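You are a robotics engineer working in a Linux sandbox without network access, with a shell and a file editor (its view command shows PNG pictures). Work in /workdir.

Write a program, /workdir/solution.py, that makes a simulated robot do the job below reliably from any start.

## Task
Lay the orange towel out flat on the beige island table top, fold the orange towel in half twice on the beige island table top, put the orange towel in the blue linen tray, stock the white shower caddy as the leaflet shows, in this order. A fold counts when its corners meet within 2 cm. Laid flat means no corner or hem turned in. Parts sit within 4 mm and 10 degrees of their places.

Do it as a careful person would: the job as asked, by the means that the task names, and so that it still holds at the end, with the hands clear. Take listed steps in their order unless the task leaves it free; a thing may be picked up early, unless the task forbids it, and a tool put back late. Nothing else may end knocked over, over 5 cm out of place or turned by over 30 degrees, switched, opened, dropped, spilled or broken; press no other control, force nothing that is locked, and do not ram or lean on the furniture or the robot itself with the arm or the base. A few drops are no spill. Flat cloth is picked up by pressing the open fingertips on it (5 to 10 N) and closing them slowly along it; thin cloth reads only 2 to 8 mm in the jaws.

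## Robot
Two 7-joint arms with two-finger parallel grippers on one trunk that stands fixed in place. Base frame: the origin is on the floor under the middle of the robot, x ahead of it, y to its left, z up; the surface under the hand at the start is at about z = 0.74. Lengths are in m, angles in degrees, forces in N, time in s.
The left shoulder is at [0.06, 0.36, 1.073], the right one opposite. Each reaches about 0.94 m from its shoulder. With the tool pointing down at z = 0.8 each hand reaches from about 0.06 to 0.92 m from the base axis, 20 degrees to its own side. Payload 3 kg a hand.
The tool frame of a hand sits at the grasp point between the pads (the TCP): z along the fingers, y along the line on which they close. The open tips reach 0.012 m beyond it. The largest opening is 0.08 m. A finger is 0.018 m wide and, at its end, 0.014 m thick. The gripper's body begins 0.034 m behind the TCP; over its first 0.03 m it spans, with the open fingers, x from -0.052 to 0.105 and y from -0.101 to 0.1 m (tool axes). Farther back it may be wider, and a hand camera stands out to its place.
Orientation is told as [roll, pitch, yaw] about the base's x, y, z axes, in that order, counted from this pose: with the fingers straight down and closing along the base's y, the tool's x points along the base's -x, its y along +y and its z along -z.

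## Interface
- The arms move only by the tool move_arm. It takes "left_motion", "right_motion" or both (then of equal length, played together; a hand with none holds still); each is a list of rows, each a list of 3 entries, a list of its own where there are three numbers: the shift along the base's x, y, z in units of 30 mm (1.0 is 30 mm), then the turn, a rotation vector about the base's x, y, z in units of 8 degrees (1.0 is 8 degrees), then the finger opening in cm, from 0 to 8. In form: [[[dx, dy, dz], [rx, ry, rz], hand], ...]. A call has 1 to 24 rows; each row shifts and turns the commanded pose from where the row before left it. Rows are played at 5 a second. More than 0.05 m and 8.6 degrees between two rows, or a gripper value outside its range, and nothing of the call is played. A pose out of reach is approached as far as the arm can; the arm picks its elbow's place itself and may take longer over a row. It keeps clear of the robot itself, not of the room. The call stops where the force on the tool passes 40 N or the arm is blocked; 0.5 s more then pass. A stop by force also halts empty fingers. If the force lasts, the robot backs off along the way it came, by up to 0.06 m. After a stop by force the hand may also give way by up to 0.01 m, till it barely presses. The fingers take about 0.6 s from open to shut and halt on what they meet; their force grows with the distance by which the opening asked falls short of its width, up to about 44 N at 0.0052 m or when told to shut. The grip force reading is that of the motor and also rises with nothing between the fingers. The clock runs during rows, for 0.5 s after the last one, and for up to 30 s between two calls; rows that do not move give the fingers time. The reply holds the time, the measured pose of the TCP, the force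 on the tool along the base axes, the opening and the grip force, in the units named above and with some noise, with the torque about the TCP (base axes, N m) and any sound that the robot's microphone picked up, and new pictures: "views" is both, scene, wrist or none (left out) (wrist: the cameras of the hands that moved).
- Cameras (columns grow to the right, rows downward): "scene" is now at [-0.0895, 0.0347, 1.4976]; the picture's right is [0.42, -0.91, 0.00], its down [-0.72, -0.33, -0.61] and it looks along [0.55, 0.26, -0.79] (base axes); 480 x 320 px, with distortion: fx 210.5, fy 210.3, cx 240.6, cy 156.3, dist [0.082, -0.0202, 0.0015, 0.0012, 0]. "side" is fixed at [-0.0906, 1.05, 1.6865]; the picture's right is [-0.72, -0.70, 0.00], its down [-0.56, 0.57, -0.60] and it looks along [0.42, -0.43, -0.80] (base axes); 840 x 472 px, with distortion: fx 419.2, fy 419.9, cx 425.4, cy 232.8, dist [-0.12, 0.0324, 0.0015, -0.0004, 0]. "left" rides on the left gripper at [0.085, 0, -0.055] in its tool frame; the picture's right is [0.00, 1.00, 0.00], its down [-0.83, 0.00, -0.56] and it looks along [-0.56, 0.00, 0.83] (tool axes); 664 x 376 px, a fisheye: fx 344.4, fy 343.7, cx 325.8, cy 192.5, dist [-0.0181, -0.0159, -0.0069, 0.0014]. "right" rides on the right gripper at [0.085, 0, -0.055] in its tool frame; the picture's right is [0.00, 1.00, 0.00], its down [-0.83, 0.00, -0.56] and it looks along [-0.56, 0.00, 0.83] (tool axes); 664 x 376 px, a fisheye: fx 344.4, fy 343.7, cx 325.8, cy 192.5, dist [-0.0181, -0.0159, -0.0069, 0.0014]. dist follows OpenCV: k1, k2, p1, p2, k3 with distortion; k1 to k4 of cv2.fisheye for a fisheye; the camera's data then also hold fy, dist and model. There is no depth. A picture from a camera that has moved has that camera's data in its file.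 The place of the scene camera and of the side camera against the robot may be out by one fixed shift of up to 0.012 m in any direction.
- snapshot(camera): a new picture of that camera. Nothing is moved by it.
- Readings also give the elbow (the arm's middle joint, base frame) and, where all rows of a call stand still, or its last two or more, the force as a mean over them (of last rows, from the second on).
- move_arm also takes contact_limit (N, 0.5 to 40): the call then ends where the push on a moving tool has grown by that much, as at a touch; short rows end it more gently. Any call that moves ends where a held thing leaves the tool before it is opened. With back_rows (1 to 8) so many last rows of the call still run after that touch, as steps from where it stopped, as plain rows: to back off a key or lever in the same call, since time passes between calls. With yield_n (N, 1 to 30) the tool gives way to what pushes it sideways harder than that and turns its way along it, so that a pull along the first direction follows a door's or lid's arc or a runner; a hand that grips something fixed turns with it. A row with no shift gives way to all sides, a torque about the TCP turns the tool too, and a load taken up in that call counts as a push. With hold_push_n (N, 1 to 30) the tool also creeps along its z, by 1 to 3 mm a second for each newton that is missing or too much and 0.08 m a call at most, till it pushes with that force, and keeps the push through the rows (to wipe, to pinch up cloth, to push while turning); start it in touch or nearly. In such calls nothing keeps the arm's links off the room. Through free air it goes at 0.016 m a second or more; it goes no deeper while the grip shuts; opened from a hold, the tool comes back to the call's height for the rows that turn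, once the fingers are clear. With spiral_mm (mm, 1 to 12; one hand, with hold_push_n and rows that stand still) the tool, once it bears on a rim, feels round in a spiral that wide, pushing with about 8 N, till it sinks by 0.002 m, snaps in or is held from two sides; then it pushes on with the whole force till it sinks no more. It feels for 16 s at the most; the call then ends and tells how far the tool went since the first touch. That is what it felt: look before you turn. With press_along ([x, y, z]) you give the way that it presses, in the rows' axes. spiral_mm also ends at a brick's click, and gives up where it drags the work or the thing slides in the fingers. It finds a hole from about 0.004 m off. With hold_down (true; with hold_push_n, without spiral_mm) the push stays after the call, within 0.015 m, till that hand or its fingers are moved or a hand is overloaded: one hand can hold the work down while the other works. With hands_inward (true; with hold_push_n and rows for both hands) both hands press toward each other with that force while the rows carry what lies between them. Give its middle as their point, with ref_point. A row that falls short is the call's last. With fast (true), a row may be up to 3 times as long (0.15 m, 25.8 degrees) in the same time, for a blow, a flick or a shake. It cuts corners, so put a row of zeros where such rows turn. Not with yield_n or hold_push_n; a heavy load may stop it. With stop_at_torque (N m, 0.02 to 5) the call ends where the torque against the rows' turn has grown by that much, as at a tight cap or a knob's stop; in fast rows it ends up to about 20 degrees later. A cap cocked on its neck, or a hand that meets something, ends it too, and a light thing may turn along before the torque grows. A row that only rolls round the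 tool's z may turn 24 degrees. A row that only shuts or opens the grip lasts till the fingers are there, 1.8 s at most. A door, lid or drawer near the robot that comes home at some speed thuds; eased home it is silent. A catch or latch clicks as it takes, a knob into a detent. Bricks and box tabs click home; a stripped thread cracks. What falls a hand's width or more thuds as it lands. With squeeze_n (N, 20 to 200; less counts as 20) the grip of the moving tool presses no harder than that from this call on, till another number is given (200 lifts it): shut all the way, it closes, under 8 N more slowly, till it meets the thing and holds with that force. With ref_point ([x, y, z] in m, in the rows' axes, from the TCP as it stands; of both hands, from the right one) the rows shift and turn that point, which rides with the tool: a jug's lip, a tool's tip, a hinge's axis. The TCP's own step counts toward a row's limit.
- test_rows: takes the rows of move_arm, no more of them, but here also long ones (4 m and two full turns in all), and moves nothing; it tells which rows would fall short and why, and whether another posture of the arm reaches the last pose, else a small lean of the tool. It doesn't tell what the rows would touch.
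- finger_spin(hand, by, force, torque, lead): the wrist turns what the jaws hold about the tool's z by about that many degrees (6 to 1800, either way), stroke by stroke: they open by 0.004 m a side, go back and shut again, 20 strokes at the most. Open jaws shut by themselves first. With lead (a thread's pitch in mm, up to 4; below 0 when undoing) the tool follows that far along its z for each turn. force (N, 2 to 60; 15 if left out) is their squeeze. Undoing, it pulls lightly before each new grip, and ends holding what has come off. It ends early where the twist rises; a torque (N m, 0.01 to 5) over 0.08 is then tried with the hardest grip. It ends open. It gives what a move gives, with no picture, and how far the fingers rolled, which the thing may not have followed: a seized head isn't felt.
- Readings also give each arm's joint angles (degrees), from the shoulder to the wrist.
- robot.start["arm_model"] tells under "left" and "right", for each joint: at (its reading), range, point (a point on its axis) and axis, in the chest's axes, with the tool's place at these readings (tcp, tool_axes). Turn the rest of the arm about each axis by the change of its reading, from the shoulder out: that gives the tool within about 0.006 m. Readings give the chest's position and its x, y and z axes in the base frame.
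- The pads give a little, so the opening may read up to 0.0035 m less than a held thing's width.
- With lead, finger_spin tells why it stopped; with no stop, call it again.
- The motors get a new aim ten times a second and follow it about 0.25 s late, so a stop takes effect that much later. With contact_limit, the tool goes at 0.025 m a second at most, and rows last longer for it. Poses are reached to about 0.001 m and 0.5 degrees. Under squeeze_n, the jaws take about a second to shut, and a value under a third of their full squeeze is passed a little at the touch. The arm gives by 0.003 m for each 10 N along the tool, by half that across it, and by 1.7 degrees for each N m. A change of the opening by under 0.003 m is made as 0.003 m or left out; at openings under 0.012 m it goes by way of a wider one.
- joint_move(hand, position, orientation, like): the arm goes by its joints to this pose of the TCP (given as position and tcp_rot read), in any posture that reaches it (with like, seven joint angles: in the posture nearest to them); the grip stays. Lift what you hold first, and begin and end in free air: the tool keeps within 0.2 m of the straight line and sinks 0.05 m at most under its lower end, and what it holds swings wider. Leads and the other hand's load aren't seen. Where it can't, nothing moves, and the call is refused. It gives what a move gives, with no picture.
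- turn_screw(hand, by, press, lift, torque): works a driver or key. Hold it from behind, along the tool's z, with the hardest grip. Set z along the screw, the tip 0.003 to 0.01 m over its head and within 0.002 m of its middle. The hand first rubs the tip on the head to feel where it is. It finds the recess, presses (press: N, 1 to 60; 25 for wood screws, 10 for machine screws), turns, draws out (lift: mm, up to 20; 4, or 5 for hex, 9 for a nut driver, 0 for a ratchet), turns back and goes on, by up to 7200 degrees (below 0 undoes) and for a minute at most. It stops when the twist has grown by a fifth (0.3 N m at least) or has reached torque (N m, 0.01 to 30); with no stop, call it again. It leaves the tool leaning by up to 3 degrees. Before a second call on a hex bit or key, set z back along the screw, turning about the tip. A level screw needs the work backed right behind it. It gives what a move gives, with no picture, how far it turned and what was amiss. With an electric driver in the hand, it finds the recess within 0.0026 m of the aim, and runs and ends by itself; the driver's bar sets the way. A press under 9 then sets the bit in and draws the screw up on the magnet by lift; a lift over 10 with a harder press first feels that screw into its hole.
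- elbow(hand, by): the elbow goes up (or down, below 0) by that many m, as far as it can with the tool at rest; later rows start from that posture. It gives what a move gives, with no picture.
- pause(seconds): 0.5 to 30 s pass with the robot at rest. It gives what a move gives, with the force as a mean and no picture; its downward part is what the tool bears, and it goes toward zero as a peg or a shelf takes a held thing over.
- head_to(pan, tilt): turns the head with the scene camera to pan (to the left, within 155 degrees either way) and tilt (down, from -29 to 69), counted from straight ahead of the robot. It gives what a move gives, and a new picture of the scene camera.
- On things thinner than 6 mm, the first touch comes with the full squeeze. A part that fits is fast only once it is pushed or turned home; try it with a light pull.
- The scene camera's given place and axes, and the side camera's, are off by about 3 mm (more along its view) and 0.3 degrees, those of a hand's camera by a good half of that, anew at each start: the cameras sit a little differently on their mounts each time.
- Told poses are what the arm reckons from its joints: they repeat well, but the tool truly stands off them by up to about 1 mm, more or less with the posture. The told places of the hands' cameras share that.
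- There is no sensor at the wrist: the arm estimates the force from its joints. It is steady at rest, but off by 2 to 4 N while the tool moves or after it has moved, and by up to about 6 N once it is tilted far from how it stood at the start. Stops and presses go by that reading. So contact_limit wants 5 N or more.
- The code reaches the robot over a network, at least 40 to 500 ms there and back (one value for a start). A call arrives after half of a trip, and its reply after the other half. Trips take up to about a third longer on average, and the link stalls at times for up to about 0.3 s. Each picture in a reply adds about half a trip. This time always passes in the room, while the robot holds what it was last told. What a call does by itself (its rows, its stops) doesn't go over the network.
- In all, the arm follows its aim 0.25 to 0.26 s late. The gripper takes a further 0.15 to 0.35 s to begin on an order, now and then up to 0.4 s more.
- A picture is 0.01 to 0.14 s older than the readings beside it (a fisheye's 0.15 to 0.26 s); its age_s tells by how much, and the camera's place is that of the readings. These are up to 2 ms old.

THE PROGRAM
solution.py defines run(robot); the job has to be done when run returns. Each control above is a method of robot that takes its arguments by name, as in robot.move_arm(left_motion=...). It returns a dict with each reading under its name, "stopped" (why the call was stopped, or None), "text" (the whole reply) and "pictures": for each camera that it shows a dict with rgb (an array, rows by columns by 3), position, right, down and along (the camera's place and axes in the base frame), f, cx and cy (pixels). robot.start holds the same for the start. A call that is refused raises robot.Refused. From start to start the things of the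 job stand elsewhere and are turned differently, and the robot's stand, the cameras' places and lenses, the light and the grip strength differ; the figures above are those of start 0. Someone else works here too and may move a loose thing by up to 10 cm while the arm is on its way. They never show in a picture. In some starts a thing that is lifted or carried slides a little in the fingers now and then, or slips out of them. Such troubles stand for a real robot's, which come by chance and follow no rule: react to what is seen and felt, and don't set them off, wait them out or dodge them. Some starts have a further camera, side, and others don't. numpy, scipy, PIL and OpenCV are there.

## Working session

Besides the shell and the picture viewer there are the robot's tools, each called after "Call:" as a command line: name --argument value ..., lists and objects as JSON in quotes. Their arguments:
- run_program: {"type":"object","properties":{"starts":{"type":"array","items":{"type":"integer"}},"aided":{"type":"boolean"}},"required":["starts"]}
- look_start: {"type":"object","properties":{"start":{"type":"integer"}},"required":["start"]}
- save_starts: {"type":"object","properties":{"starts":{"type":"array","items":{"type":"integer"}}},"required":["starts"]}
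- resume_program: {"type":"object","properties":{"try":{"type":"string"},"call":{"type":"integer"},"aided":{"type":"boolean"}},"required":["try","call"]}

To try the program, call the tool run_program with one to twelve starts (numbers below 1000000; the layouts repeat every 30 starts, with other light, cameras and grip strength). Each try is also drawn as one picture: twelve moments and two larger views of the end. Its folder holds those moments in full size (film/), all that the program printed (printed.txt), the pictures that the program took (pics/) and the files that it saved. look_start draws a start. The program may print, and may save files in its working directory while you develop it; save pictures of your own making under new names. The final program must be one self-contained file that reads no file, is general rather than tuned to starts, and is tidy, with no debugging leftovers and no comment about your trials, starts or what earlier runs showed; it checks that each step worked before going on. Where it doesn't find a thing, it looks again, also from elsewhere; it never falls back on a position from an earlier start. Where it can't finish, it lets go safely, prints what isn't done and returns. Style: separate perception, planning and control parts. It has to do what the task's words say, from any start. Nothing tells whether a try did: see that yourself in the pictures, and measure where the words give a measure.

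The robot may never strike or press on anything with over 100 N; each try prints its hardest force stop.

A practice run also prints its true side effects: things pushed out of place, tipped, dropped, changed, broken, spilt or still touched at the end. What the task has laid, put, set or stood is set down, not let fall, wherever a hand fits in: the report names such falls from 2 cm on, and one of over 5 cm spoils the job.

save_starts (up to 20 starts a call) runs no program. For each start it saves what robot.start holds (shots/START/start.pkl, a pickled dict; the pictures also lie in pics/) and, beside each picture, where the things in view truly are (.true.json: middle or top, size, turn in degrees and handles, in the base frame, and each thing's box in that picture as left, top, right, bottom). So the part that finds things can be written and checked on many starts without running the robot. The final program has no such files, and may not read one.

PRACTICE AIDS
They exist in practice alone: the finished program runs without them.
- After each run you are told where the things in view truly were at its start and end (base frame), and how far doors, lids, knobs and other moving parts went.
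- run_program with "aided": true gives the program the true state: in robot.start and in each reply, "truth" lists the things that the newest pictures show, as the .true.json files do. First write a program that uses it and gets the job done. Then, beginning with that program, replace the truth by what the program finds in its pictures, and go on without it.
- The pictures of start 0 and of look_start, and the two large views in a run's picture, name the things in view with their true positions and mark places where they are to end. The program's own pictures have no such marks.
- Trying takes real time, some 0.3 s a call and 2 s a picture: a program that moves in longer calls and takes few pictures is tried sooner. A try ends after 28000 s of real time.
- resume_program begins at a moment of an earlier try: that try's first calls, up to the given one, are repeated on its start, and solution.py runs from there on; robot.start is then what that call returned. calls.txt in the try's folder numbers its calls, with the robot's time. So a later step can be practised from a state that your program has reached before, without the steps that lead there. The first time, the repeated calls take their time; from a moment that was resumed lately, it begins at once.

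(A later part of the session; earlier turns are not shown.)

Call:
run_program --starts '[241,242,244,247,248,250,253,257,261,263,266,268]' --aided true

```text
start 241: the program ran to its end; ended at 876 s after 465 calls; force stops 0; side effects: none; picture: runs/072_start241/film.png
truly, at the start (base frame, m): orange towel middle [0.525, 0.354, 0.763], its own corners [[0.516, 0.32, 0.742], [0.643, 0.255, 0.752], [0.636, 0.3, 0.773], [0.398, 0.368, 0.743]], 24% lying open; beige island table top top [0.674, 0.485, 0.74], turned -90.0 degrees; blue linen tray top [0.49, 0.015, 0.744], turned -90.0 degrees; green shampoo bottle middle [0.423, 0.556, 0.797], turned -176.0 degrees; blue shower gel bottle middle [0.476, 0.881, 0.758], turned -2.0 degrees; orange lotion bottle middle [0.394, 0.755, 0.797], turned 113.0 degrees; purple deodorant bottle middle [0.337, 0.517, 0.755], turned 0.0 degrees; pink soap bar middle [0.42, 0.616, 0.773], turned -14.0 degrees; yellow nail brush middle [0.327, 0.707, 0.773], turned -178.0 degrees; blue linen tray middle [0.49, 0.015, 0.757], turned -90.0 degrees; shower stock board middle [0.475, 0.685, 0.745], turned -90.0 degrees
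truly, at the end (base frame, m): orange towel middle [0.491, 0.004, 0.757], its own corners [[0.595, -0.059, 0.747], [0.608, -0.055, 0.76], [0.6, -0.069, 0.758], [0.602, -0.068, 0.753]], 27% lying open; beige island table top top [0.674, 0.485, 0.74], turned -90.0 degrees; blue linen tray top [0.49, 0.015, 0.744], turned -90.0 degrees; green shampoo bottle middle [0.584, 0.762, 0.803], turned 179.0 degrees; blue shower gel bottle middle [0.583, 0.699, 0.803], turned 23.0 degrees; orange lotion bottle middle [0.583, 0.638, 0.803], turned 115.0 degrees; purple deodorant bottle middle [0.534, 0.701, 0.793], turned 65.0 degrees; pink soap bar middle [0.709, 0.613, 0.763], turned -13.0 degrees; yellow nail brush middle [0.327, 0.707, 0.773], turned -178.0 degrees; blue linen tray middle [0.49, 0.015, 0.757], turned -90.0 degrees; shower stock board middle [0.475, 0.685, 0.745], turned -90.0 degrees; white shower caddy middle [0.561, 0.7, 0.767], turned -90.0 degrees
truly, parts that move: bathroom cleaner trigger turns from 0 (shut) to 20 (open) degrees: -0 at the start, -0 to -0 on the way, -0 at the end

start 242: the program ran to its end; ended at 799 s after 468 calls; force stops 0; side effects: none; picture: runs/072_start242/film.png
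truly, at the start (base frame, m): orange towel middle [0.575, 0.354, 0.763], its own corners [[0.566, 0.32, 0.742], [0.693, 0.255, 0.752], [0.686, 0.3, 0.773], [0.448, 0.368, 0.743]], 24% lying open; beige island table top top [0.724, 0.485, 0.74], turned -90.0 degrees; blue linen tray top [0.54, 0.015, 0.744], turned -90.0 degrees; green shampoo bottle middle [0.527, 0.485, 0.757], turned -3.0 degrees; blue shower gel bottle middle [0.456, 0.769, 0.797], turned 116.0 degrees; orange lotion bottle middle [0.52, 0.767, 0.797], turned -173.0 degrees; purple deodorant bottle middle [0.399, 0.695, 0.787], turned -163.0 degrees; pink soap bar middle [0.363, 0.787, 0.77], turned -149.0 degrees; yellow nail brush middle [0.452, 0.641, 0.773], turned -172.0 degrees; blue linen tray middle [0.54, 0.015, 0.757], turned -90.0 degrees; shower stock board middle [0.525, 0.685, 0.745], turned -90.0 degrees; white shower caddy middle [0.611, 0.7, 0.767], turned -90.0 degrees
truly, at the end (base frame, m): orange towel middle [0.538, 0.005, 0.756], its own corners [[0.641, -0.063, 0.747], [0.651, -0.057, 0.763], [0.646, -0.072, 0.759], [0.646, -0.069, 0.753]], 27% lying open; beige island table top top [0.724, 0.485, 0.74], turned -90.0 degrees; blue linen tray top [0.54, 0.015, 0.744], turned -90.0 degrees; green shampoo bottle middle [0.634, 0.762, 0.803], turned 35.0 degrees; blue shower gel bottle middle [0.634, 0.7, 0.803], turned 113.0 degrees; orange lotion bottle middle [0.634, 0.639, 0.803], turned -171.0 degrees; purple deodorant bottle middle [0.584, 0.699, 0.793], turned -162.0 degrees; pink soap bar middle [0.583, 0.757, 0.779], turned -91.0 degrees; yellow nail brush middle [0.584, 0.642, 0.779], turned 90.0 degrees; blue linen tray middle [0.54, 0.015, 0.757], turned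 -90.0 degrees; shower stock board middle [0.525, 0.685, 0.745], turned -90.0 degrees; white shower caddy middle [0.611, 0.7, 0.767], turned -90.0 degrees

start 244: the program ran to its end; ended at 572 s after 333 calls; force stops 0; side effects: none; picture: runs/072_start244/film.png
truly, at the start (base frame, m): orange towel middle [0.525, 0.404, 0.763], its own corners [[0.516, 0.37, 0.742], [0.643, 0.305, 0.752], [0.636, 0.35, 0.773], [0.398, 0.418, 0.743]], 24% lying open; beige island table top top [0.674, 0.535, 0.74], turned -90.0 degrees; blue linen tray top [0.49, 0.065, 0.744], turned -90.0 degrees; green shampoo bottle middle [0.462, 0.766, 0.797], turned 119.0 degrees; blue shower gel bottle middle [0.435, 0.852, 0.797], turned -100.0 degrees; orange lotion bottle middle [0.336, 0.657, 0.797], turned -77.0 degrees; purple deodorant bottle middle [0.5, 0.616, 0.787], turned 29.0 degrees; pink soap bar middle [0.44, 0.675, 0.773], turned -173.0 degrees; yellow nail brush middle [0.35, 0.744, 0.773], turned -84.0 degrees; blue linen tray middle [0.49, 0.065, 0.757], turned -90.0 degrees; shower stock board middle [0.475, 0.735, 0.745], turned -90.0 degrees
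truly, at the end (base frame, m): orange towel middle [0.492, 0.055, 0.757], its own corners [[0.586, -0.012, 0.747], [0.605, -0.009, 0.759], [0.601, -0.02, 0.754], [0.601, -0.022, 0.749]], 27% lying open; beige island table top top [0.674, 0.535, 0.74], turned -90.0 degrees; blue linen tray top [0.49, 0.065, 0.744], turned -90.0 degrees; green shampoo bottle middle [0.584, 0.813, 0.803], turned 124.0 degrees; blue shower gel bottle middle [0.584, 0.75, 0.803], turned -102.0 degrees; orange lotion bottle middle [0.584, 0.687, 0.803], turned -78.0 degrees; purple deodorant bottle middle [0.534, 0.752, 0.793], turned 35.0 degrees; pink soap bar middle [0.534, 0.809, 0.779], turned -90.0 degrees; yellow nail brush middle [0.533, 0.691, 0.779], turned 90.0 degrees; blue linen tray middle [0.49, 0.065, 0.757], turned -90.0 degrees; shower stock board middle [0.475, 0.735, 0.745], turned -90.0 degrees; white shower caddy middle [0.561, 0.75, 0.767], turned -90.0 degrees

start 247: the program ran to its end; ended at 672 s after 316 calls; force stops 0; side effects: none; picture: runs/072_start247/film.png
truly, at the start (base frame, m): orange towel middle [0.675, 0.004, 0.763], its own corners [[0.666, -0.03, 0.742], [0.793, -0.095, 0.752], [0.786, -0.05, 0.773], [0.548, 0.018, 0.743]], 24% lying open; beige island table top top [0.824, 0.135, 0.74], turned -90.0 degrees; blue linen tray top [0.64, -0.335, 0.744], turned -90.0 degrees; green shampoo bottle middle [0.561, 0.387, 0.797], turned 29.0 degrees; blue shower gel bottle middle [0.603, 0.458, 0.797], turned -134.0 degrees; orange lotion bottle middle [0.617, 0.356, 0.797], turned -178.0 degrees; purple deodorant bottle middle [0.496, 0.163, 0.755], turned 0.0 degrees; pink soap bar middle [0.494, 0.438, 0.773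], turned 30.0 degrees; yellow nail brush middle [0.496, 0.312, 0.773], turned 126.0 degrees; shower stock board middle [0.625, 0.335, 0.745], turned -90.0 degrees; white shower caddy middle [0.711, 0.35, 0.767], turned -90.0 degrees
truly, at the end (base frame, m): orange towel middle [0.67, -0.026, 0.746], its own corners [[0.827, -0.122, 0.743], [0.541, -0.142, 0.748], [0.509, -0.134, 0.743], [0.802, -0.156, 0.743]], 53% lying open; beige island table top top [0.824, 0.135, 0.74], turned -90.0 degrees; blue linen tray top [0.64, -0.335, 0.744], turned -90.0 degrees; green shampoo bottle middle [0.561, 0.387, 0.797], turned 29.0 degrees; blue shower gel bottle middle [0.603, 0.458, 0.797], turned -134.0 degrees; orange lotion bottle middle [0.617, 0.356, 0.797], turned -178.0 degrees; purple deodorant bottle middle [0.552, 0.607, 0.755], turned 61.0 degrees; pink soap bar middle [0.494, 0.438, 0.773], turned 30.0 degrees; yellow nail brush middle [0.496, 0.312, 0.773], turned 126.0 degrees; blue linen tray middle [0.64, -0.335, 0.757], turned -90.0 degrees; shower stock board middle [0.625, 0.335, 0.745], turned -90.0 degrees; white shower caddy middle [0.711, 0.35, 0.767], turned -90.0 degrees; scrubber roller kit board middle [0.745, 0.135, 0.435], turned -90.0 degrees; caddy leaflet middle [1.06, 0.046, 0.873], turned -93.0 degrees
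truly, parts that move: bathroom cleaner trigger turns from 0 (shut) to 20 (open) degrees: -0 at the start, -0 to -0 on the way, -0 at the end

start 248: the program ran to its end; ended at 823 s after 446 calls; force stops 0; side effects: none; picture: runs/072_start248/film.png
truly, at the start (base frame, m): orange towel middle [0.575, 0.304, 0.763], its own corners [[0.566, 0.27, 0.742], [0.693, 0.205, 0.752], [0.686, 0.25, 0.773], [0.448, 0.318, 0.743]], 24% lying open; beige island table top top [0.724, 0.435, 0.74], turned -90.0 degrees; blue linen tray top [0.54, -0.035, 0.744], turned -90.0 degrees; green shampoo bottle middle [0.47, 0.517, 0.797], turned 19.0 degrees; blue shower gel bottle middle [0.456, 0.828, 0.757], turned 180.0 degrees; orange lotion bottle middle [0.502, 0.681, 0.797], turned 180.0 degrees; purple deodorant bottle middle [0.383, 0.558, 0.787], turned -50.0 degrees; pink soap bar middle [0.337, 0.742, 0.751], turned -108.0 degrees; yellow nail brush middle [0.427, 0.649, 0.773], turned -3.0 degrees; blue linen tray middle [0.54, -0.035, 0.757], turned -90.0 degrees; shower stock board middle [0.525, 0.635, 0.745], turned -90.0 degrees
truly, at the end (base frame, m): orange towel middle [0.539, -0.044, 0.756], its own corners [[0.64, -0.107, 0.747], [0.656, -0.097, 0.763], [0.651, -0.118, 0.756], [0.651, -0.117, 0.75]], 27% lying open; beige island table top top [0.724, 0.435, 0.74], turned -90.0 degrees; blue linen tray top [0.54, -0.035, 0.744], turned -90.0 degrees; green shampoo bottle middle [0.634, 0.712, 0.803], turned 22.0 degrees; blue shower gel bottle middle [0.633, 0.65, 0.803], turned 53.0 degrees; orange lotion bottle middle [0.634, 0.588, 0.803], turned -178.0 degrees; purple deodorant bottle middle [0.583, 0.65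, 0.793], turned -38.0 degrees; pink soap bar middle [0.583, 0.708, 0.779], turned -91.0 degrees; yellow nail brush middle [0.584, 0.593, 0.779], turned -90.0 degrees; blue linen tray middle [0.54, -0.035, 0.757], turned -90.0 degrees; shower stock board middle [0.525, 0.635, 0.745], turned -90.0 degrees; white shower caddy middle [0.611, 0.65, 0.767], turned -90.0 degrees

start 250: the program ran to its end; ended at 561 s after 323 calls; force stops 0; side effects: none; picture: runs/072_start250/film.png
truly, at the start (base frame, m): orange towel middle [0.625, 0.305, 0.763], its own corners [[0.616, 0.27, 0.742], [0.743, 0.206, 0.752], [0.735, 0.25, 0.773], [0.498, 0.318, 0.743]], 24% lying open; beige island table top top [0.774, 0.435, 0.74], turned -90.0 degrees; blue linen tray top [0.59, -0.035, 0.744], turned -90.0 degrees; green shampoo bottle middle [0.628, 0.509, 0.797], turned 13.0 degrees; blue shower gel bottle middle [0.527, 0.764, 0.797], turned 76.0 degrees; orange lotion bottle middle [0.475, 0.615, 0.797], turned 151.0 degrees; purple deodorant bottle middle [0.535, 0.553, 0.787], turned 34.0 degrees; pink soap bar middle [0.451, 0.717, 0.773], turned -15.0 degrees; yellow nail brush middle [0.427, 0.548, 0.773], turned -139.0 degrees; blue linen tray middle [0.59, -0.035, 0.757], turned -90.0 degrees; shower stock board middle [0.575, 0.635, 0.745], turned -90.0 degrees; white shower caddy middle [0.661, 0.65, 0.767], turned -90.0 degrees
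truly, at the end (base frame, m): orange towel middle [0.587, -0.048, 0.757], its own corners [[0.689, -0.114, 0.747], [0.703, -0.107, 0.76], [0.697, -0.119, 0.759], [0.696, -0.117, 0.753]], 27% lying open; beige island table top top [0.774, 0.435, 0.74], turned -90.0 degrees; blue linen tray top [0.59, -0.035, 0.744], turned -90.0 degrees; green shampoo bottle middle [0.684, 0.712, 0.803], turned 16.0 degrees; blue shower gel bottle middle [0.684, 0.65, 0.803], turned 79.0 degrees; orange lotion bottle middle [0.683, 0.587, 0.803], turned 148.0 degrees; purple deodorant bottle middle [0.635, 0.65, 0.793], turned 34.0 degrees; pink soap bar middle [0.633, 0.707, 0.779], turned -90.0 degrees; yellow nail brush middle [0.633, 0.592, 0.779], turned 90.0 degrees; blue linen tray middle [0.59, -0.035, 0.757], turned -90.0 degrees; shower stock board middle [0.575, 0.635, 0.745], turned -90.0 degrees; white shower caddy middle [0.661, 0.65, 0.767], turned -90.0 degrees

start 253: the program ran to its end; ended at 656 s after 372 calls; force stops 0; side effects: sc towel is still touched; picture: runs/072_start253/film.png
truly, at the start (base frame, m): orange towel middle [0.525, 0.404, 0.763], its own corners [[0.516, 0.37, 0.742], [0.643, 0.305, 0.752], [0.636, 0.35, 0.773], [0.398, 0.418, 0.743]], 24% lying open; beige island table top top [0.674, 0.535, 0.74], turned -90.0 degrees; blue linen tray top [0.49, 0.065, 0.744], turned -90.0 degrees; green shampoo bottle middle [0.38, 0.793, 0.797], turned 38.0 degrees; blue shower gel bottle middle [0.402, 0.856, 0.797], turned -54.0 degrees; orange lotion bottle middle [0.432, 0.663, 0.797], turned 37.0 degrees; purple deodorant bottle middle [0.425, 0.564, 0.755], turned 8.0 degrees; pink soap bar middle [0.507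, 0.613, 0.773], turned -29.0 degrees; yellow nail brush middle [0.345, 0.717, 0.773], turned 58.0 degrees; blue linen tray middle [0.49, 0.065, 0.757], turned -90.0 degrees
truly, at the end (base frame, m): orange towel middle [0.428, 0.338, 0.759], its own corners [[0.413, 0.055, 0.801], [0.543, 0.281, 0.754], [0.425, 0.591, 0.743], [0.455, 0.467, 0.745]], 37% lying open; beige island table top top [0.674, 0.535, 0.74], turned -90.0 degrees; blue linen tray top [0.49, 0.065, 0.744], turned -90.0 degrees; green shampoo bottle middle [0.38, 0.793, 0.797], turned 38.0 degrees; blue shower gel bottle middle [0.402, 0.856, 0.797], turned -54.0 degrees; orange lotion bottle middle [0.432, 0.663, 0.797], turned 37.0 degrees; purple deodorant bottle middle [0.35, 0.939, 0.755], turned -22.0 degrees; pink soap bar middle [0.412, 0.998, 0.763], turned -29.0 degrees; yellow nail brush middle [0.345, 0.717, 0.773], turned 58.0 degrees; blue linen tray middle [0.49, 0.065, 0.757], turned -90.0 degrees

start 257: the program ran to its end; ended at 228 s after 135 calls; force stops 0; side effects: none; picture: runs/072_start257/film.png
truly, at the start (base frame, m): orange towel middle [0.575, 0.354, 0.763], its own corners [[0.566, 0.32, 0.742], [0.693, 0.255, 0.752], [0.686, 0.3, 0.773], [0.448, 0.368, 0.743]], 24% lying open; beige island table top top [0.724, 0.485, 0.74], turned -90.0 degrees; blue linen tray top [0.54, 0.015, 0.744], turned -90.0 degrees; green shampoo bottle middle [0.491, 0.639, 0.797], turned 99.0 degrees; blue shower gel bottle middle [0.479, 0.882, 0.758], turned 2.0 degrees; orange lotion bottle middle [0.508, 0.726, 0.797], turned 114.0 degrees; purple deodorant bottle middle [0.402, 0.516, 0.755], turned -178.0 degrees; pink soap bar middle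 [0.42, 0.786, 0.773], turned -10.0 degrees; yellow nail brush middle [0.397, 0.693, 0.773], turned -67.0 degrees; blue linen tray middle [0.54, 0.015, 0.757], turned -90.0 degrees; shower stock board middle [0.525, 0.685, 0.745], turned -90.0 degrees
truly, at the end (base frame, m): orange towel middle [0.575, 0.354, 0.763], its own corners [[0.566, 0.32, 0.742], [0.693, 0.255, 0.752], [0.686, 0.3, 0.773], [0.448, 0.367, 0.743]], 24% lying open; beige island table top top [0.724, 0.485, 0.74], turned -90.0 degrees; blue linen tray top [0.54, 0.015, 0.744], turned -90.0 degrees; green shampoo bottle middle [0.491, 0.639, 0.797], turned 99.0 degrees; blue shower gel bottle middle [0.479, 0.882, 0.758], turned 2.0 degrees; orange lotion bottle middle [0.38, 0.873, 0.787], turned 66.0 degrees; purple deodorant bottle middle [0.516, 0.495, 0.755], turned -118.0 degrees; pink soap bar middle [0.42, 0.786, 0.773], turned -10.0 degrees; yellow nail brush middle [0.397, 0.693, 0.773], turned -67.0 degrees; shower stock board middle [0.525, 0.685, 0.745], turned -90.0 degrees; blue linen tray middle [0.54, 0.015, 0.757], turned -90.0 degrees; white shower caddy middle [0.611, 0.7, 0.767], turned -90.0 degrees; teal work t-shirt middle [0.761, 0.944, 0.786], its own corners (two of the hem, then the upper outer ends) [[0.804, 1.042, 0.742], [0.785, 1.01, 0.741], [0.721, 1.04, 0.77], [0.736, 1.04, 0.744]], the middle of its top edge [0.739, 0.885, 0.819], 12% lying open; bathroom cleaner spray middle [0.613, 1.222, 0.99], turned 172.0 degrees
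truly, parts that move: bathroom cleaner trigger turns from 0 (shut) to 20 (open) degrees: -0 at the start, -0 to -0 on the way, -0 at the end

start 261: the program ran to its end; ended at 564 s after 281 calls; force stops 1, the hardest at 40 N; side effects: sc linen was pushed out of place; sc towel is still touched; picture: runs/072_start261/film.png
truly, at the start (base frame, m): orange towel middle [0.575, 0.255, 0.763], its own corners [[0.566, 0.22, 0.742], [0.693, 0.156, 0.752], [0.685, 0.2, 0.773], [0.448, 0.268, 0.743]], 24% lying open; beige island table top top [0.724, 0.385, 0.74], turned -90.0 degrees; blue linen tray top [0.54, -0.085, 0.744], turned -90.0 degrees; green shampoo bottle middle [0.503, 0.531, 0.797], turned -172.0 degrees; blue shower gel bottle middle [0.477, 0.648, 0.797], turned 158.0 degrees; orange lotion bottle middle [0.495, 0.588, 0.797], turned -90.0 degrees; purple deodorant bottle middle [0.431, 0.592, 0.787], turned -25.0 degrees; pink soap bar middle [0.425, 0.511, 0.773], turned 10.0 degrees; yellow nail brush middle [0.485, 0.734, 0.769], turned 55.0 degrees; shower stock board middle [0.525, 0.585, 0.745], turned -90.0 degrees; blue linen tray middle [0.54, -0.085, 0.757], turned -90.0 degrees; white shower caddy middle [0.611, 0.6, 0.767], turned -90.0 degrees
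truly, at the end (base frame, m): orange towel middle [0.523, 0.202, 0.751], its own corners [[0.311, 0.349, 0.715], [0.306, 0.053, 0.728], [0.757, 0.078, 0.763], [0.747, 0.33, 0.765]], 82% lying open; beige island table top top [0.724, 0.385, 0.74], turned -90.0 degrees; blue linen tray top [0.639, 0.093, 0.744], turned -80.0 degrees; green shampoo bottle middle [0.503, 0.531, 0.797], turned -172.0 degrees; blue shower gel bottle middle [0.477, 0.648, 0.797], turned 158.0 degrees; orange lotion bottle middle [0.495, 0.588, 0.797], turned -90.0 degrees; purple deodorant bottle middle [0.431, 0.592, 0.787], turned -25.0 degrees; pink soap bar middle [0.425, 0.511, 0.773], turned 10.0 degrees; yellow nail brush middle [0.485, 0.734, 0.769], turned 55.0 degrees; blue linen tray middle [0.639, 0.093, 0.757], turned -80.0 degrees; caddy leaflet middle [0.954, 0.29, 0.873], turned -97.0 degrees; white shower caddy middle [0.611, 0.6, 0.767], turned -90.0 degrees; shower stock board middle [0.525, 0.585, 0.745], turned -90.0 degrees

start 263: the program ran to its end; ended at 621 s after 328 calls; force stops 0; side effects: sc towel is still touched; picture: runs/072_start263/film.png
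truly, at the start (base frame, m): orange towel middle [0.625, 0.304, 0.763], its own corners [[0.616, 0.27, 0.742], [0.743, 0.205, 0.752], [0.736, 0.25, 0.773], [0.498, 0.318, 0.743]], 24% lying open; beige island table top top [0.774, 0.435, 0.74], turned -90.0 degrees; blue linen tray top [0.59, -0.035, 0.744], turned -90.0 degrees; green shampoo bottle middle [0.444, 0.447, 0.758], turned 0.0 degrees; blue shower gel bottle middle [0.55, 0.696, 0.797], turned 58.0 degrees; orange lotion bottle middle [0.455, 0.684, 0.797], turned -27.0 degrees; purple deodorant bottle middle [0.452, 0.62, 0.787], turned -118.0 degrees; pink soap bar middle [0.518, 0.794, 0.751], turned 7.0 degrees; yellow nail brush middle [0.437, 0.753, 0.773], turned 157.0 degrees; blue linen tray middle [0.59, -0.035, 0.757], turned -90.0 degrees
truly, at the end (base frame, m): orange towel middle [0.55, 0.299, 0.755], its own corners [[0.494, 0.213, 0.776], [0.497, 0.222, 0.744], [0.486, 0.21, 0.764], [0.486, 0.215, 0.782]], 24% lying open; beige island table top top [0.774, 0.435, 0.74], turned -90.0 degrees; blue linen tray top [0.59, -0.035, 0.744], turned -90.0 degrees; green shampoo bottle middle [0.468, 0.919, 0.758], turned 61.0 degrees; blue shower gel bottle middle [0.55, 0.696, 0.797], turned 58.0 degrees; orange lotion bottle middle [0.455, 0.684, 0.797], turned -27.0 degrees; purple deodorant bottle middle [0.452, 0.62, 0.787], turned -118.0 degrees; pink soap bar middle [0.518, 0.794, 0.751], turned 7.0 degrees; yellow nail brush middle [0.437, 0.753, 0.773], turned 157.0 degrees; blue linen tray middle [0.59, -0.035, 0.757], turned -90.0 degrees; shower stock board middle [0.575, 0.635, 0.745], turned -90.0 degrees; white shower caddy middle [0.661, 0.65, 0.767], turned -90.0 degrees

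start 266: the program ran to its end; ended at 748 s after 462 calls; force stops 0; side effects: none; picture: runs/072_start266/film.png
truly, at the start (base frame, m): orange towel middle [0.675, 0.005, 0.763], its own corners [[0.666, -0.03, 0.742], [0.793, -0.094, 0.752], [0.786, -0.05, 0.773], [0.548, 0.018, 0.743]], 24% lying open; beige island table top top [0.824, 0.135, 0.74], turned -90.0 degrees; blue linen tray top [0.64, -0.335, 0.744], turned -90.0 degrees; green shampoo bottle middle [0.597, 0.319, 0.797], turned -8.0 degrees; blue shower gel bottle middle [0.48, 0.341, 0.797], turned 5.0 degrees; orange lotion bottle middle [0.484, 0.286, 0.797], turned 70.0 degrees; purple deodorant bottle middle [0.541, 0.358, 0.787], turned 78.0 degrees; pink soap bar middle [0.605, 0.395, 0.773], turned 67.0 degrees; yellow nail brush middle [0.484, 0.171, 0.75], turned 173.0 degrees; shower stock board middle [0.625, 0.335, 0.745], turned -90.0 degrees; blue linen tray middle [0.64, -0.335, 0.757], turned -90.0 degrees; white shower caddy middle [0.711, 0.35, 0.767], turned -90.0 degrees
truly, at the end (base frame, m): orange towel middle [0.636, -0.344, 0.756], its own corners [[0.746, -0.42, 0.747], [0.747, -0.423, 0.752], [0.745, -0.419, 0.763], [0.749, -0.395, 0.747]], 27% lying open; beige island table top top [0.824, 0.135, 0.74], turned -90.0 degrees; blue linen tray top [0.64, -0.335, 0.744], turned -90.0 degrees; green shampoo bottle middle [0.733, 0.413, 0.803], turned -8.0 degrees; blue shower gel bottle middle [0.732, 0.351, 0.803], turned 9.0 degrees; orange lotion bottle middle [0.734, 0.289, 0.803], turned 65.0 degrees; purple deodorant bottle middle [0.684, 0.351, 0.793], turned 95.0 degrees; pink soap bar middle [0.683, 0.409, 0.779], turned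 -90.0 degrees; yellow nail brush middle [0.683, 0.293, 0.779], turned 90.0 degrees; shower stock board middle [0.625, 0.335, 0.745], turned -90.0 degrees; blue linen tray middle [0.64, -0.335, 0.757], turned -90.0 degrees; white shower caddy middle [0.711, 0.35, 0.767], turned -90.0 degrees

start 268: the program ran to its end; ended at 635 s after 317 calls; force stops 0; side effects: sc towel is still touched; picture: runs/072_start268/film.png
truly, at the start (base frame, m): orange towel middle [0.525, 0.354, 0.763], its own corners [[0.516, 0.32, 0.742], [0.643, 0.255, 0.752], [0.636, 0.3, 0.773], [0.398, 0.368, 0.743]], 24% lying open; beige island table top top [0.674, 0.485, 0.74], turned -90.0 degrees; blue linen tray top [0.49, 0.015, 0.744], turned -90.0 degrees; green shampoo bottle middle [0.471, 0.567, 0.797], turned 38.0 degrees; blue shower gel bottle middle [0.476, 0.771, 0.797], turned 171.0 degrees; orange lotion bottle middle [0.412, 0.67, 0.797], turned 135.0 degrees; purple deodorant bottle middle [0.395, 0.511, 0.755], turned -177.0 degrees; pink soap bar middle [0.38, 0.806, 0.773], turned 174.0 degrees; yellow nail brush middle [0.309, 0.732, 0.77], turned 6.0 degrees; blue linen tray middle [0.49, 0.015, 0.757], turned -90.0 degrees; shower stock board middle [0.475, 0.685, 0.745], turned -90.0 degrees; white shower caddy middle [0.561, 0.7, 0.767], turned -90.0 degrees
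truly, at the end (base frame, m): orange towel middle [0.527, 0.308, 0.743], its own corners [[0.764, 0.441, 0.747], [0.757, 0.155, 0.743], [0.285, 0.167, 0.743], [0.292, 0.462, 0.745]], 100% lying open; beige island table top top [0.674, 0.485, 0.74], turned -90.0 degrees; blue linen tray top [0.49, 0.015, 0.744], turned -90.0 degrees; green shampoo bottle middle [0.471, 0.567, 0.797], turned 38.0 degrees; blue shower gel bottle middle [0.476, 0.771, 0.797], turned 171.0 degrees; orange lotion bottle middle [0.412, 0.67, 0.797], turned 135.0 degrees; purple deodorant bottle middle [0.401, 0.965, 0.755], turned -118.0 degrees; pink soap bar middle [0.38, 0.806, 0.773], turned 174.0 degrees; yellow nail brush middle [0.309, 0.732, 0.77], turned 6.0 degrees; caddy leaflet middle [0.919, 0.441, 0.873], turned -79.0 degrees; blue linen tray middle [0.49, 0.015, 0.757], turned -90.0 degrees; white shower caddy middle [0.561, 0.7, 0.767], turned -90.0 degrees
```

```bash
cd /workdir; cat > dev/ev.sh <<'E'
#!/bin/bash
# ev.sh RUN [starts]: troubles with the robot's time
cd /workdir; for d in runs/$1_start*; do s=${d##*start}; if [ -n "$2" ] && [[ ",$2," != *",$s,"* ]]; then continue; fi; echo "== $s"
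awk '/ t=[0-9]+ /{match($0,/t=[0-9]+/); t=substr($0,RSTART+2,RLENGTH-2)} /^(Look|Begin|Laying|Not|The |END|RuntimeError|[A-Za-z]*Error)/{print t": "$0} /^> (do|clear_lane|fold|put_in_tray|take_diagonal|take_corners) /{printf "%s:%s ", t, $2}' $d/log.txt | cut -c1-${3:-200}; done
E
chmod +x dev/ev.sh; dev/ev.sh 072
```

```text
== 241
8:clear_lane 185:do 199:take_diagonal 316:fold 364:fold 396:put_in_tray 445:do 683: Looking at the items anew: the hand has no room to take the item
722: Looking at the items anew: the hand has no room to take the item
766: Looking at the items anew: the hand has no room to take the item
812: Looking at the items anew: the hand has no room to take the item
862: Looking at the items anew: the hand has no room to take the item
876: RuntimeError: enough
876: END 875.5 real=1889
== 242
6:clear_lane 109:do 119:take_diagonal 238:fold 286:fold 314:put_in_tray 364:do 565: Looking at the items anew: the pink soap bar is not where it was
614: Looking at the items anew: the pink soap bar is not where it was
665: Looking at the items anew: the pink soap bar is not where it was
799: RuntimeError: enough
799: END 798.7 real=1737
== 244
7:clear_lane 42:do 53:take_diagonal 183:fold 233:fold 272:put_in_tray 320:do 572: END 571.9 real=1319
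== 247
11:clear_lane 104: Looking at the items anew: the purple deodorant bottle could not be set down in its place
149:do 164:take_diagonal 312:take_diagonal 442:take_diagonal 582:fold 637:fold 670: Beginning again with the towel: the fingers did not get hold of the cloth
672: RuntimeError: enough
672: END 671.8 real=1701
== 248
7:clear_lane 44:do 54:take_diagonal 177:take_corners 225:take_corners 297:fold 351:fold 380:put_in_tray 429:do 605: Looking at the items anew: the left hand lost what it held
823: END 822.6 real=1867
== 250
7:clear_lane 43:do 53:take_diagonal 178:fold 227:fold 260:put_in_tray 310:do 561: END 561.1 real=1267
== 253
6:clear_lane 132:do 142:take_diagonal 215: Laying the towel flat, once more: the hands do not hold the two ends of a short hem
226:take_diagonal 341:fold 379: Beginning again with the towel: no large orange thing is in view
393:take_diagonal 470: Laying the towel flat, once more: the right hand fell short of its goal
488:take_diagonal 536: Laying the towel flat, once more: the right hand fell short of its goal
555:take_diagonal 656: RuntimeError: enough
656: END 655.7 real=1917
== 257
7:clear_lane 78: Looking at the items anew: the purple deodorant bottle sits too badly in the fingers
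150: Looking at the items anew: the blue shower gel bottle is no longer where it was
228: RuntimeError: enough
228: END 228.2 real=433
== 261
4:clear_lane 39:do 48:take_diagonal 158:fold 203:fold 214: Beginning again with the towel: stopped in row 7 (right hand): the force on the tool passed its limit at 40 N (the readings are from after th
227:take_corners 265:take_diagonal 437:take_corners 461: Laying the towel flat, once more: the left hand lost what it held
481:take_corners 534:take_corners 564: RuntimeError: enough
564: END 563.7 real=1803
== 263
6:clear_lane 101:do 110:take_diagonal 240:fold 286:fold 324:put_in_tray 351: Beginning again with the towel: a layer of the towel slipped out of the fingers
376:take_diagonal 517:fold 564:fold 594:put_in_tray 621: RuntimeError: enough
621: END 620.8 real=1710
== 266
8:clear_lane 98:do 106:take_diagonal 164: Laying the towel flat, once more: the right hand lost what it held
180:take_diagonal 357:fold 407:fold 435:put_in_tray 480:do 748: END 748.1 real=1839
== 268
7:clear_lane 112:do 122:take_diagonal 241:take_corners 294:take_corners 327: Laying the towel flat, once more: the right hand lost what it held
349:take_diagonal 458: Laying the towel flat, once more: the left hand lost what it held
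482:take_diagonal 635: RuntimeError: enough
635: END 635.2 real=1763
```

```bash
cd /workdir; cat dev/v.sh; grep -n -A48 -m1 '^> turn_quarter' runs/072_start261/log.txt | grep -vE 'pressing_height|has_layers' | cut -c1-330
```

```text
#!/bin/bash
# v.sh RUN START from-regex nlines [width] [skip]
grep -vE "snap|[<>] (look|check_scene|is_above|go_over|in_reach|check_caddy|release|mark_seated|transfer)|^< approach|^> pick|^> set_down" runs/$1_start$2/log.txt | sed 's/real=.*//; s/ cpu=.*//; s/, /,/g' | awk -v p="$3" -v k="${6:-1}" '$0~p{c++} c>=k' | head -$4 | cut -c1-${5:-190}
208:> turn_quarter Rect(mid=[0.552 0.196] yaw=-0.1 size=[236.08  285.345] ext=[243.132 298.03 ] gaps=[3.053 2.467 5.361 3.297] bulge=10.7 whole=False) real=617
209-> slide [0.552 0.196 0.746] [0.574 0.221 0.   ] -90.1237 96.1237 layers=2 real=617
214-  104 t=192 m  l: [0.5524, 0.196, 0.8232] [0.2, 0.1, -90.4] F[-0.6, -0.4, -2.9] o=0.08 j=[-4, 22, 20, 133, -17, 27, -60] r: [0.4732, -0.1293, 1.0202] [0.0, 0.2, 44.9] F[-0.3, 0.2, 0.4] o=0.08 j=[42, -9, -13, 137, -3, 52, -14] 
215-  105 t=194 m  l: [0.5527, 0.1967, 0.7624] [0.1, 0.2, -89.9] F[-1.5, -1.1, -1.5] o=0.08 j=[-1, 31, 16, 130, -25, 21, -54] 
216-  106 t=195 m {'hold_push_n': 7} l: [0.5527, 0.197, 0.7586] [0.1, 0.2, -89.9] F[-3.3, 0.6, 8.6] o=0.08 j=[-1, 32, 16, 130, -25, 20, -54] 
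217-  107 t=198 m {'hold_push_n': 7} l: [0.5734, 0.2203, 0.7589] [0.1, -0.5, 5.6] F[0.0, -0.7, 8.6] o=0.0797 j=[17, 32, -2, 129, 2, 19, 20] 
218-  108 t=199 m  l: [0.5722, 0.2211, 0.8351] [0.0, -0.1, 5.8] F[-0.6, -1.1, -0.1] o=0.08 j=[18, 20, -2, 131, 2, 28, 20] 
219-> measure [0.574 0.221 0.   ] [0.2950, 0.2370] layers=2 real=651
220-> look [0.574 0.221 0.   ] 0.3800 0.7460 real=651
221-  109 t=203 m  l: [0.5734, 0.1639, 1.0434] [0.0, 23.0, -90.0] F[3.1, 0.9, -1.0] o=0.08 j=[22, 8, 6, 112, -22, 73, -53] r: [0.4732, -0.1289, 1.0203] [-0.2, -0.2, 44.9] F[-0.5, 0.5, 0.6] o=0.08 j=[42, -9, -13, 137, -3, 52, -14] 
222-  110 snap left look [[0.677, 0.084, 0.749], [0.42, 0.113, 0.748], [0.421, 0.116, 0.743], [0.679, 0.085, 0.743]] 0.47 0.78
223-< look Outline(mid=[0.567 0.217] area=0.466 hidden=0)
224-RECT Rect(mid=[0.561 0.219] yaw=-5.9 size=[280.319 233.645] ext=[296.012 240.948] gaps=[ 7.942 11.024  2.055  0.816] bulge=14.3 whole=True)
225-CORNERS [([0.418, 0.114], 41, 2), ([0.675, 0.085], 124, 4), ([0.715, 0.317], -142, 5), ([0.423, 0.348], -44, 13), ([0.628, 0.092], 59, 97), ([0.607, 0.092], 106, 158)]
226-< measure Rect(mid=[0.561 0.219] yaw=-5.9 size=[280.319 233.645] ext=[296.012 240.948] gaps=[ 7.942 11.024  2.055  0.816] bulge=14.3 whole=True)
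227-< turn_quarter Rect(mid=[0.561 0.219] yaw=-5.9 size=[280.319 233.645] ext=[296.012 240.948] gaps=[ 7.942 11.024  2.055  0.816] bulge=14.3 whole=True)
228-> fold Rect(mid=[0.561 0.219] yaw=-5.9 size=[280.319 233.645] ext=[296.012 240.948] gaps=[ 7.942 11.024  2.055  0.816] bulge=14.3 whole=True) layers=2 aside=-0.0150 real=658
229-> pinch {left: P([0.5703, 0.3071, 0.76] z=[-0.01, -0.05, -1.0] x=84.1), right: P([0.552, 0.1301, 0.76] z=[0.01, 0.05, -1.0] x=-95.9)} 2 real=658
234-  111 t=206 m  l: [0.5709, 0.3072, 0.8227] [0.1, -2.9, -95.8] F[1.0, -2.1, 0.2] o=0.0509 j=[4, 20, 2, 134, 5, 26, -95] r: [0.5521, 0.1307, 0.8234] [0.1, -3.1, 84.1] F[-0.6, 0.9, 1.4] o=0.0509 j=[46, 43, -2, 94, 5, 41, -43] 
235-  112 t=207 m  l: [0.5704, 0.3073, 0.7865] [0.0, -2.9, -95.8] F[-1.2, 1.4, -0.7] o=0.0509 j=[3, 26, 2, 134, 5, 21, -95] r: [0.5524, 0.1294, 0.787] [0.2, -3.0, 84.1] F[-0.6, -0.4, 0.6] o=0.0509 j=[46, 47, -1, 93, 5, 38, -43] 
236-  113 t=208 m {'contact_limit': 12} l: [0.5703, 0.3072, 0.7632] [-0.5, -3.1, -96.3] F[-1.5, -0.5, 0.6] o=0.0509 j=[3, 29, 3, 132, 5, 19, -96] r: [0.5522, 0.1297, 0.7628] [0.2, -3.1, 84.1] F[-0.3, -0.3, 2.5] o=0.0509 j=[45, 50, -1, 92, 5, 36, -43] 
237-  114 t=212 m {'hold_push_n': 18} l: [0.5723, 0.3059, 0.7579] [0.2, -3.1, -96.3] F[-1.9, -0.2, 18.2] o=0.007 j=[3, 30, 3, 132, 5, 18, -96] r: [0.5529, 0.1323, 0.7585] [-0.3, -3.5, 84.0] F[-1.6, 1.5, 18.5] o=0.0109 j=[46, 50, -1, 91, 5, 36, -43] 
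240-  115 t=214 m  l: [0.5643, 0.2952, 0.8626] [-0.8, -3.6, -93.7] F[-0.6, 0.0, -0.2] o=0.0054 j=[3, 14, 4, 136, 5, 31, -92] r: [0.5534, 0.1194, 0.8621] [0.1, -2.4, 86.3] F[0.0, 0.7, 0.4] o=0.0102 j=[44, 38, 0, 96, 3, 45, -44] stopped in row 7 (right hand): the force on the tool passed its limit at 40 N (the reading
241-! fold: stopped in row 7 (right hand): the force on the tool passed its limit at 40 N (the readings are from after the stop); the commanded pose is now the measured one
242-Beginning again with the towel: stopped in row 7 (right hand): the force on the tool passed its limit at 40 N (the readings are from after the stop); the commanded pose is now the measured one
243-> gather real=702
244-  116 t=219 m  l: [0.4547, 0.2971, 0.8012] [0.4, -0.2, -90.2] F[-0.4, -8.6, 0.5] o=0.0054 j=[4, 12, 4, 155, -3, 12, -79] r: [0.4533, 0.1051, 0.8031] [-0.5, -0.8, 90.4] F[-0.6, 9.2, 0.7] o=0.0099 j=[49, 34, 1, 114, 0, 31, -40] 
245-> release [left, right] real=726
246-  117 t=221 m  l: [0.4563, 0.2959, 0.8022] [0.2, -0.3, -90.2] F[-1.8, -0.4, -0.7] o=0.0406 j=[4, 12, 4, 155, -3, 13, -79] r: [0.4546, 0.1077, 0.8051] [-0.5, -0.8, 90.3] F[-0.3, 0.7, 0.3] o=0.04 j=[49, 34, 1, 114, 0, 32, -40] 
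247-  118 t=223 m  l: [0.4533, 0.3008, 0.8793] [0.1, 0.2, -90.2] F[0.3, -1.1, -1.6] o=0.0403 j=[3, -3, 6, 157, 0, 26, -82] r: [0.4536, 0.1005, 0.8802] [-0.1, -0.2, 90.3] F[-0.4, 1.6, 0.7] o=0.04 j=[48, 24, 1, 115, -1, 40, -40] 
248-> lay_flat real=738
249-> find real=738
250-> look [0.574 0.221 0.   ] real=738
251-  119 t=225 m  r: [0.4733, -0.1295, 1.0202] [0.1, -0.1, 44.6] F[0.9, 1.0, 0.5] o=0.08 j=[37, -9, -8, 137, -2, 52, -14] 
252-  120 t=227 m  l: [0.5737, 0.1646, 1.1408] [0.4, 23.1, -89.6] F[-0.1, -1.5, -1.0] o=0.08 j=[9, 4, 19, 103, -22, 85, -57] r: [0.4735, -0.1289, 1.0202] [-0.1, -0.1, 45.2] F[0.5, -0.1, 1.2] o=0.08 j=[37, -9, -8, 137, -2, 52, -15] 
253-  121 snap left look [[0.529, 0.095, 0.748], [0.446, 0.075, 0.743], [0.461, 0.077, 0.746], [0.522, 0.096, 0.743]] 0.3 0.786
254-< look Outline(mid=[0.439 0.203] area=0.298 hidden=0)
255-RECT Rect(mid=[0.439 0.202] yaw=2.1 size=[173.677 246.045] ext=[182.943 255.559] gaps=[ 1.21  14.674  3.827 13.821] bulge=13.6 whole=True)
256-CORNERS [([0.518, 0.328], -129, 6), ([0.525, 0.096], 136, 12), ([0.353, 0.077], 46, 13), ([0.362, 0.317], -50, 34), ([0.444, 0.076], 106, 100)]
```

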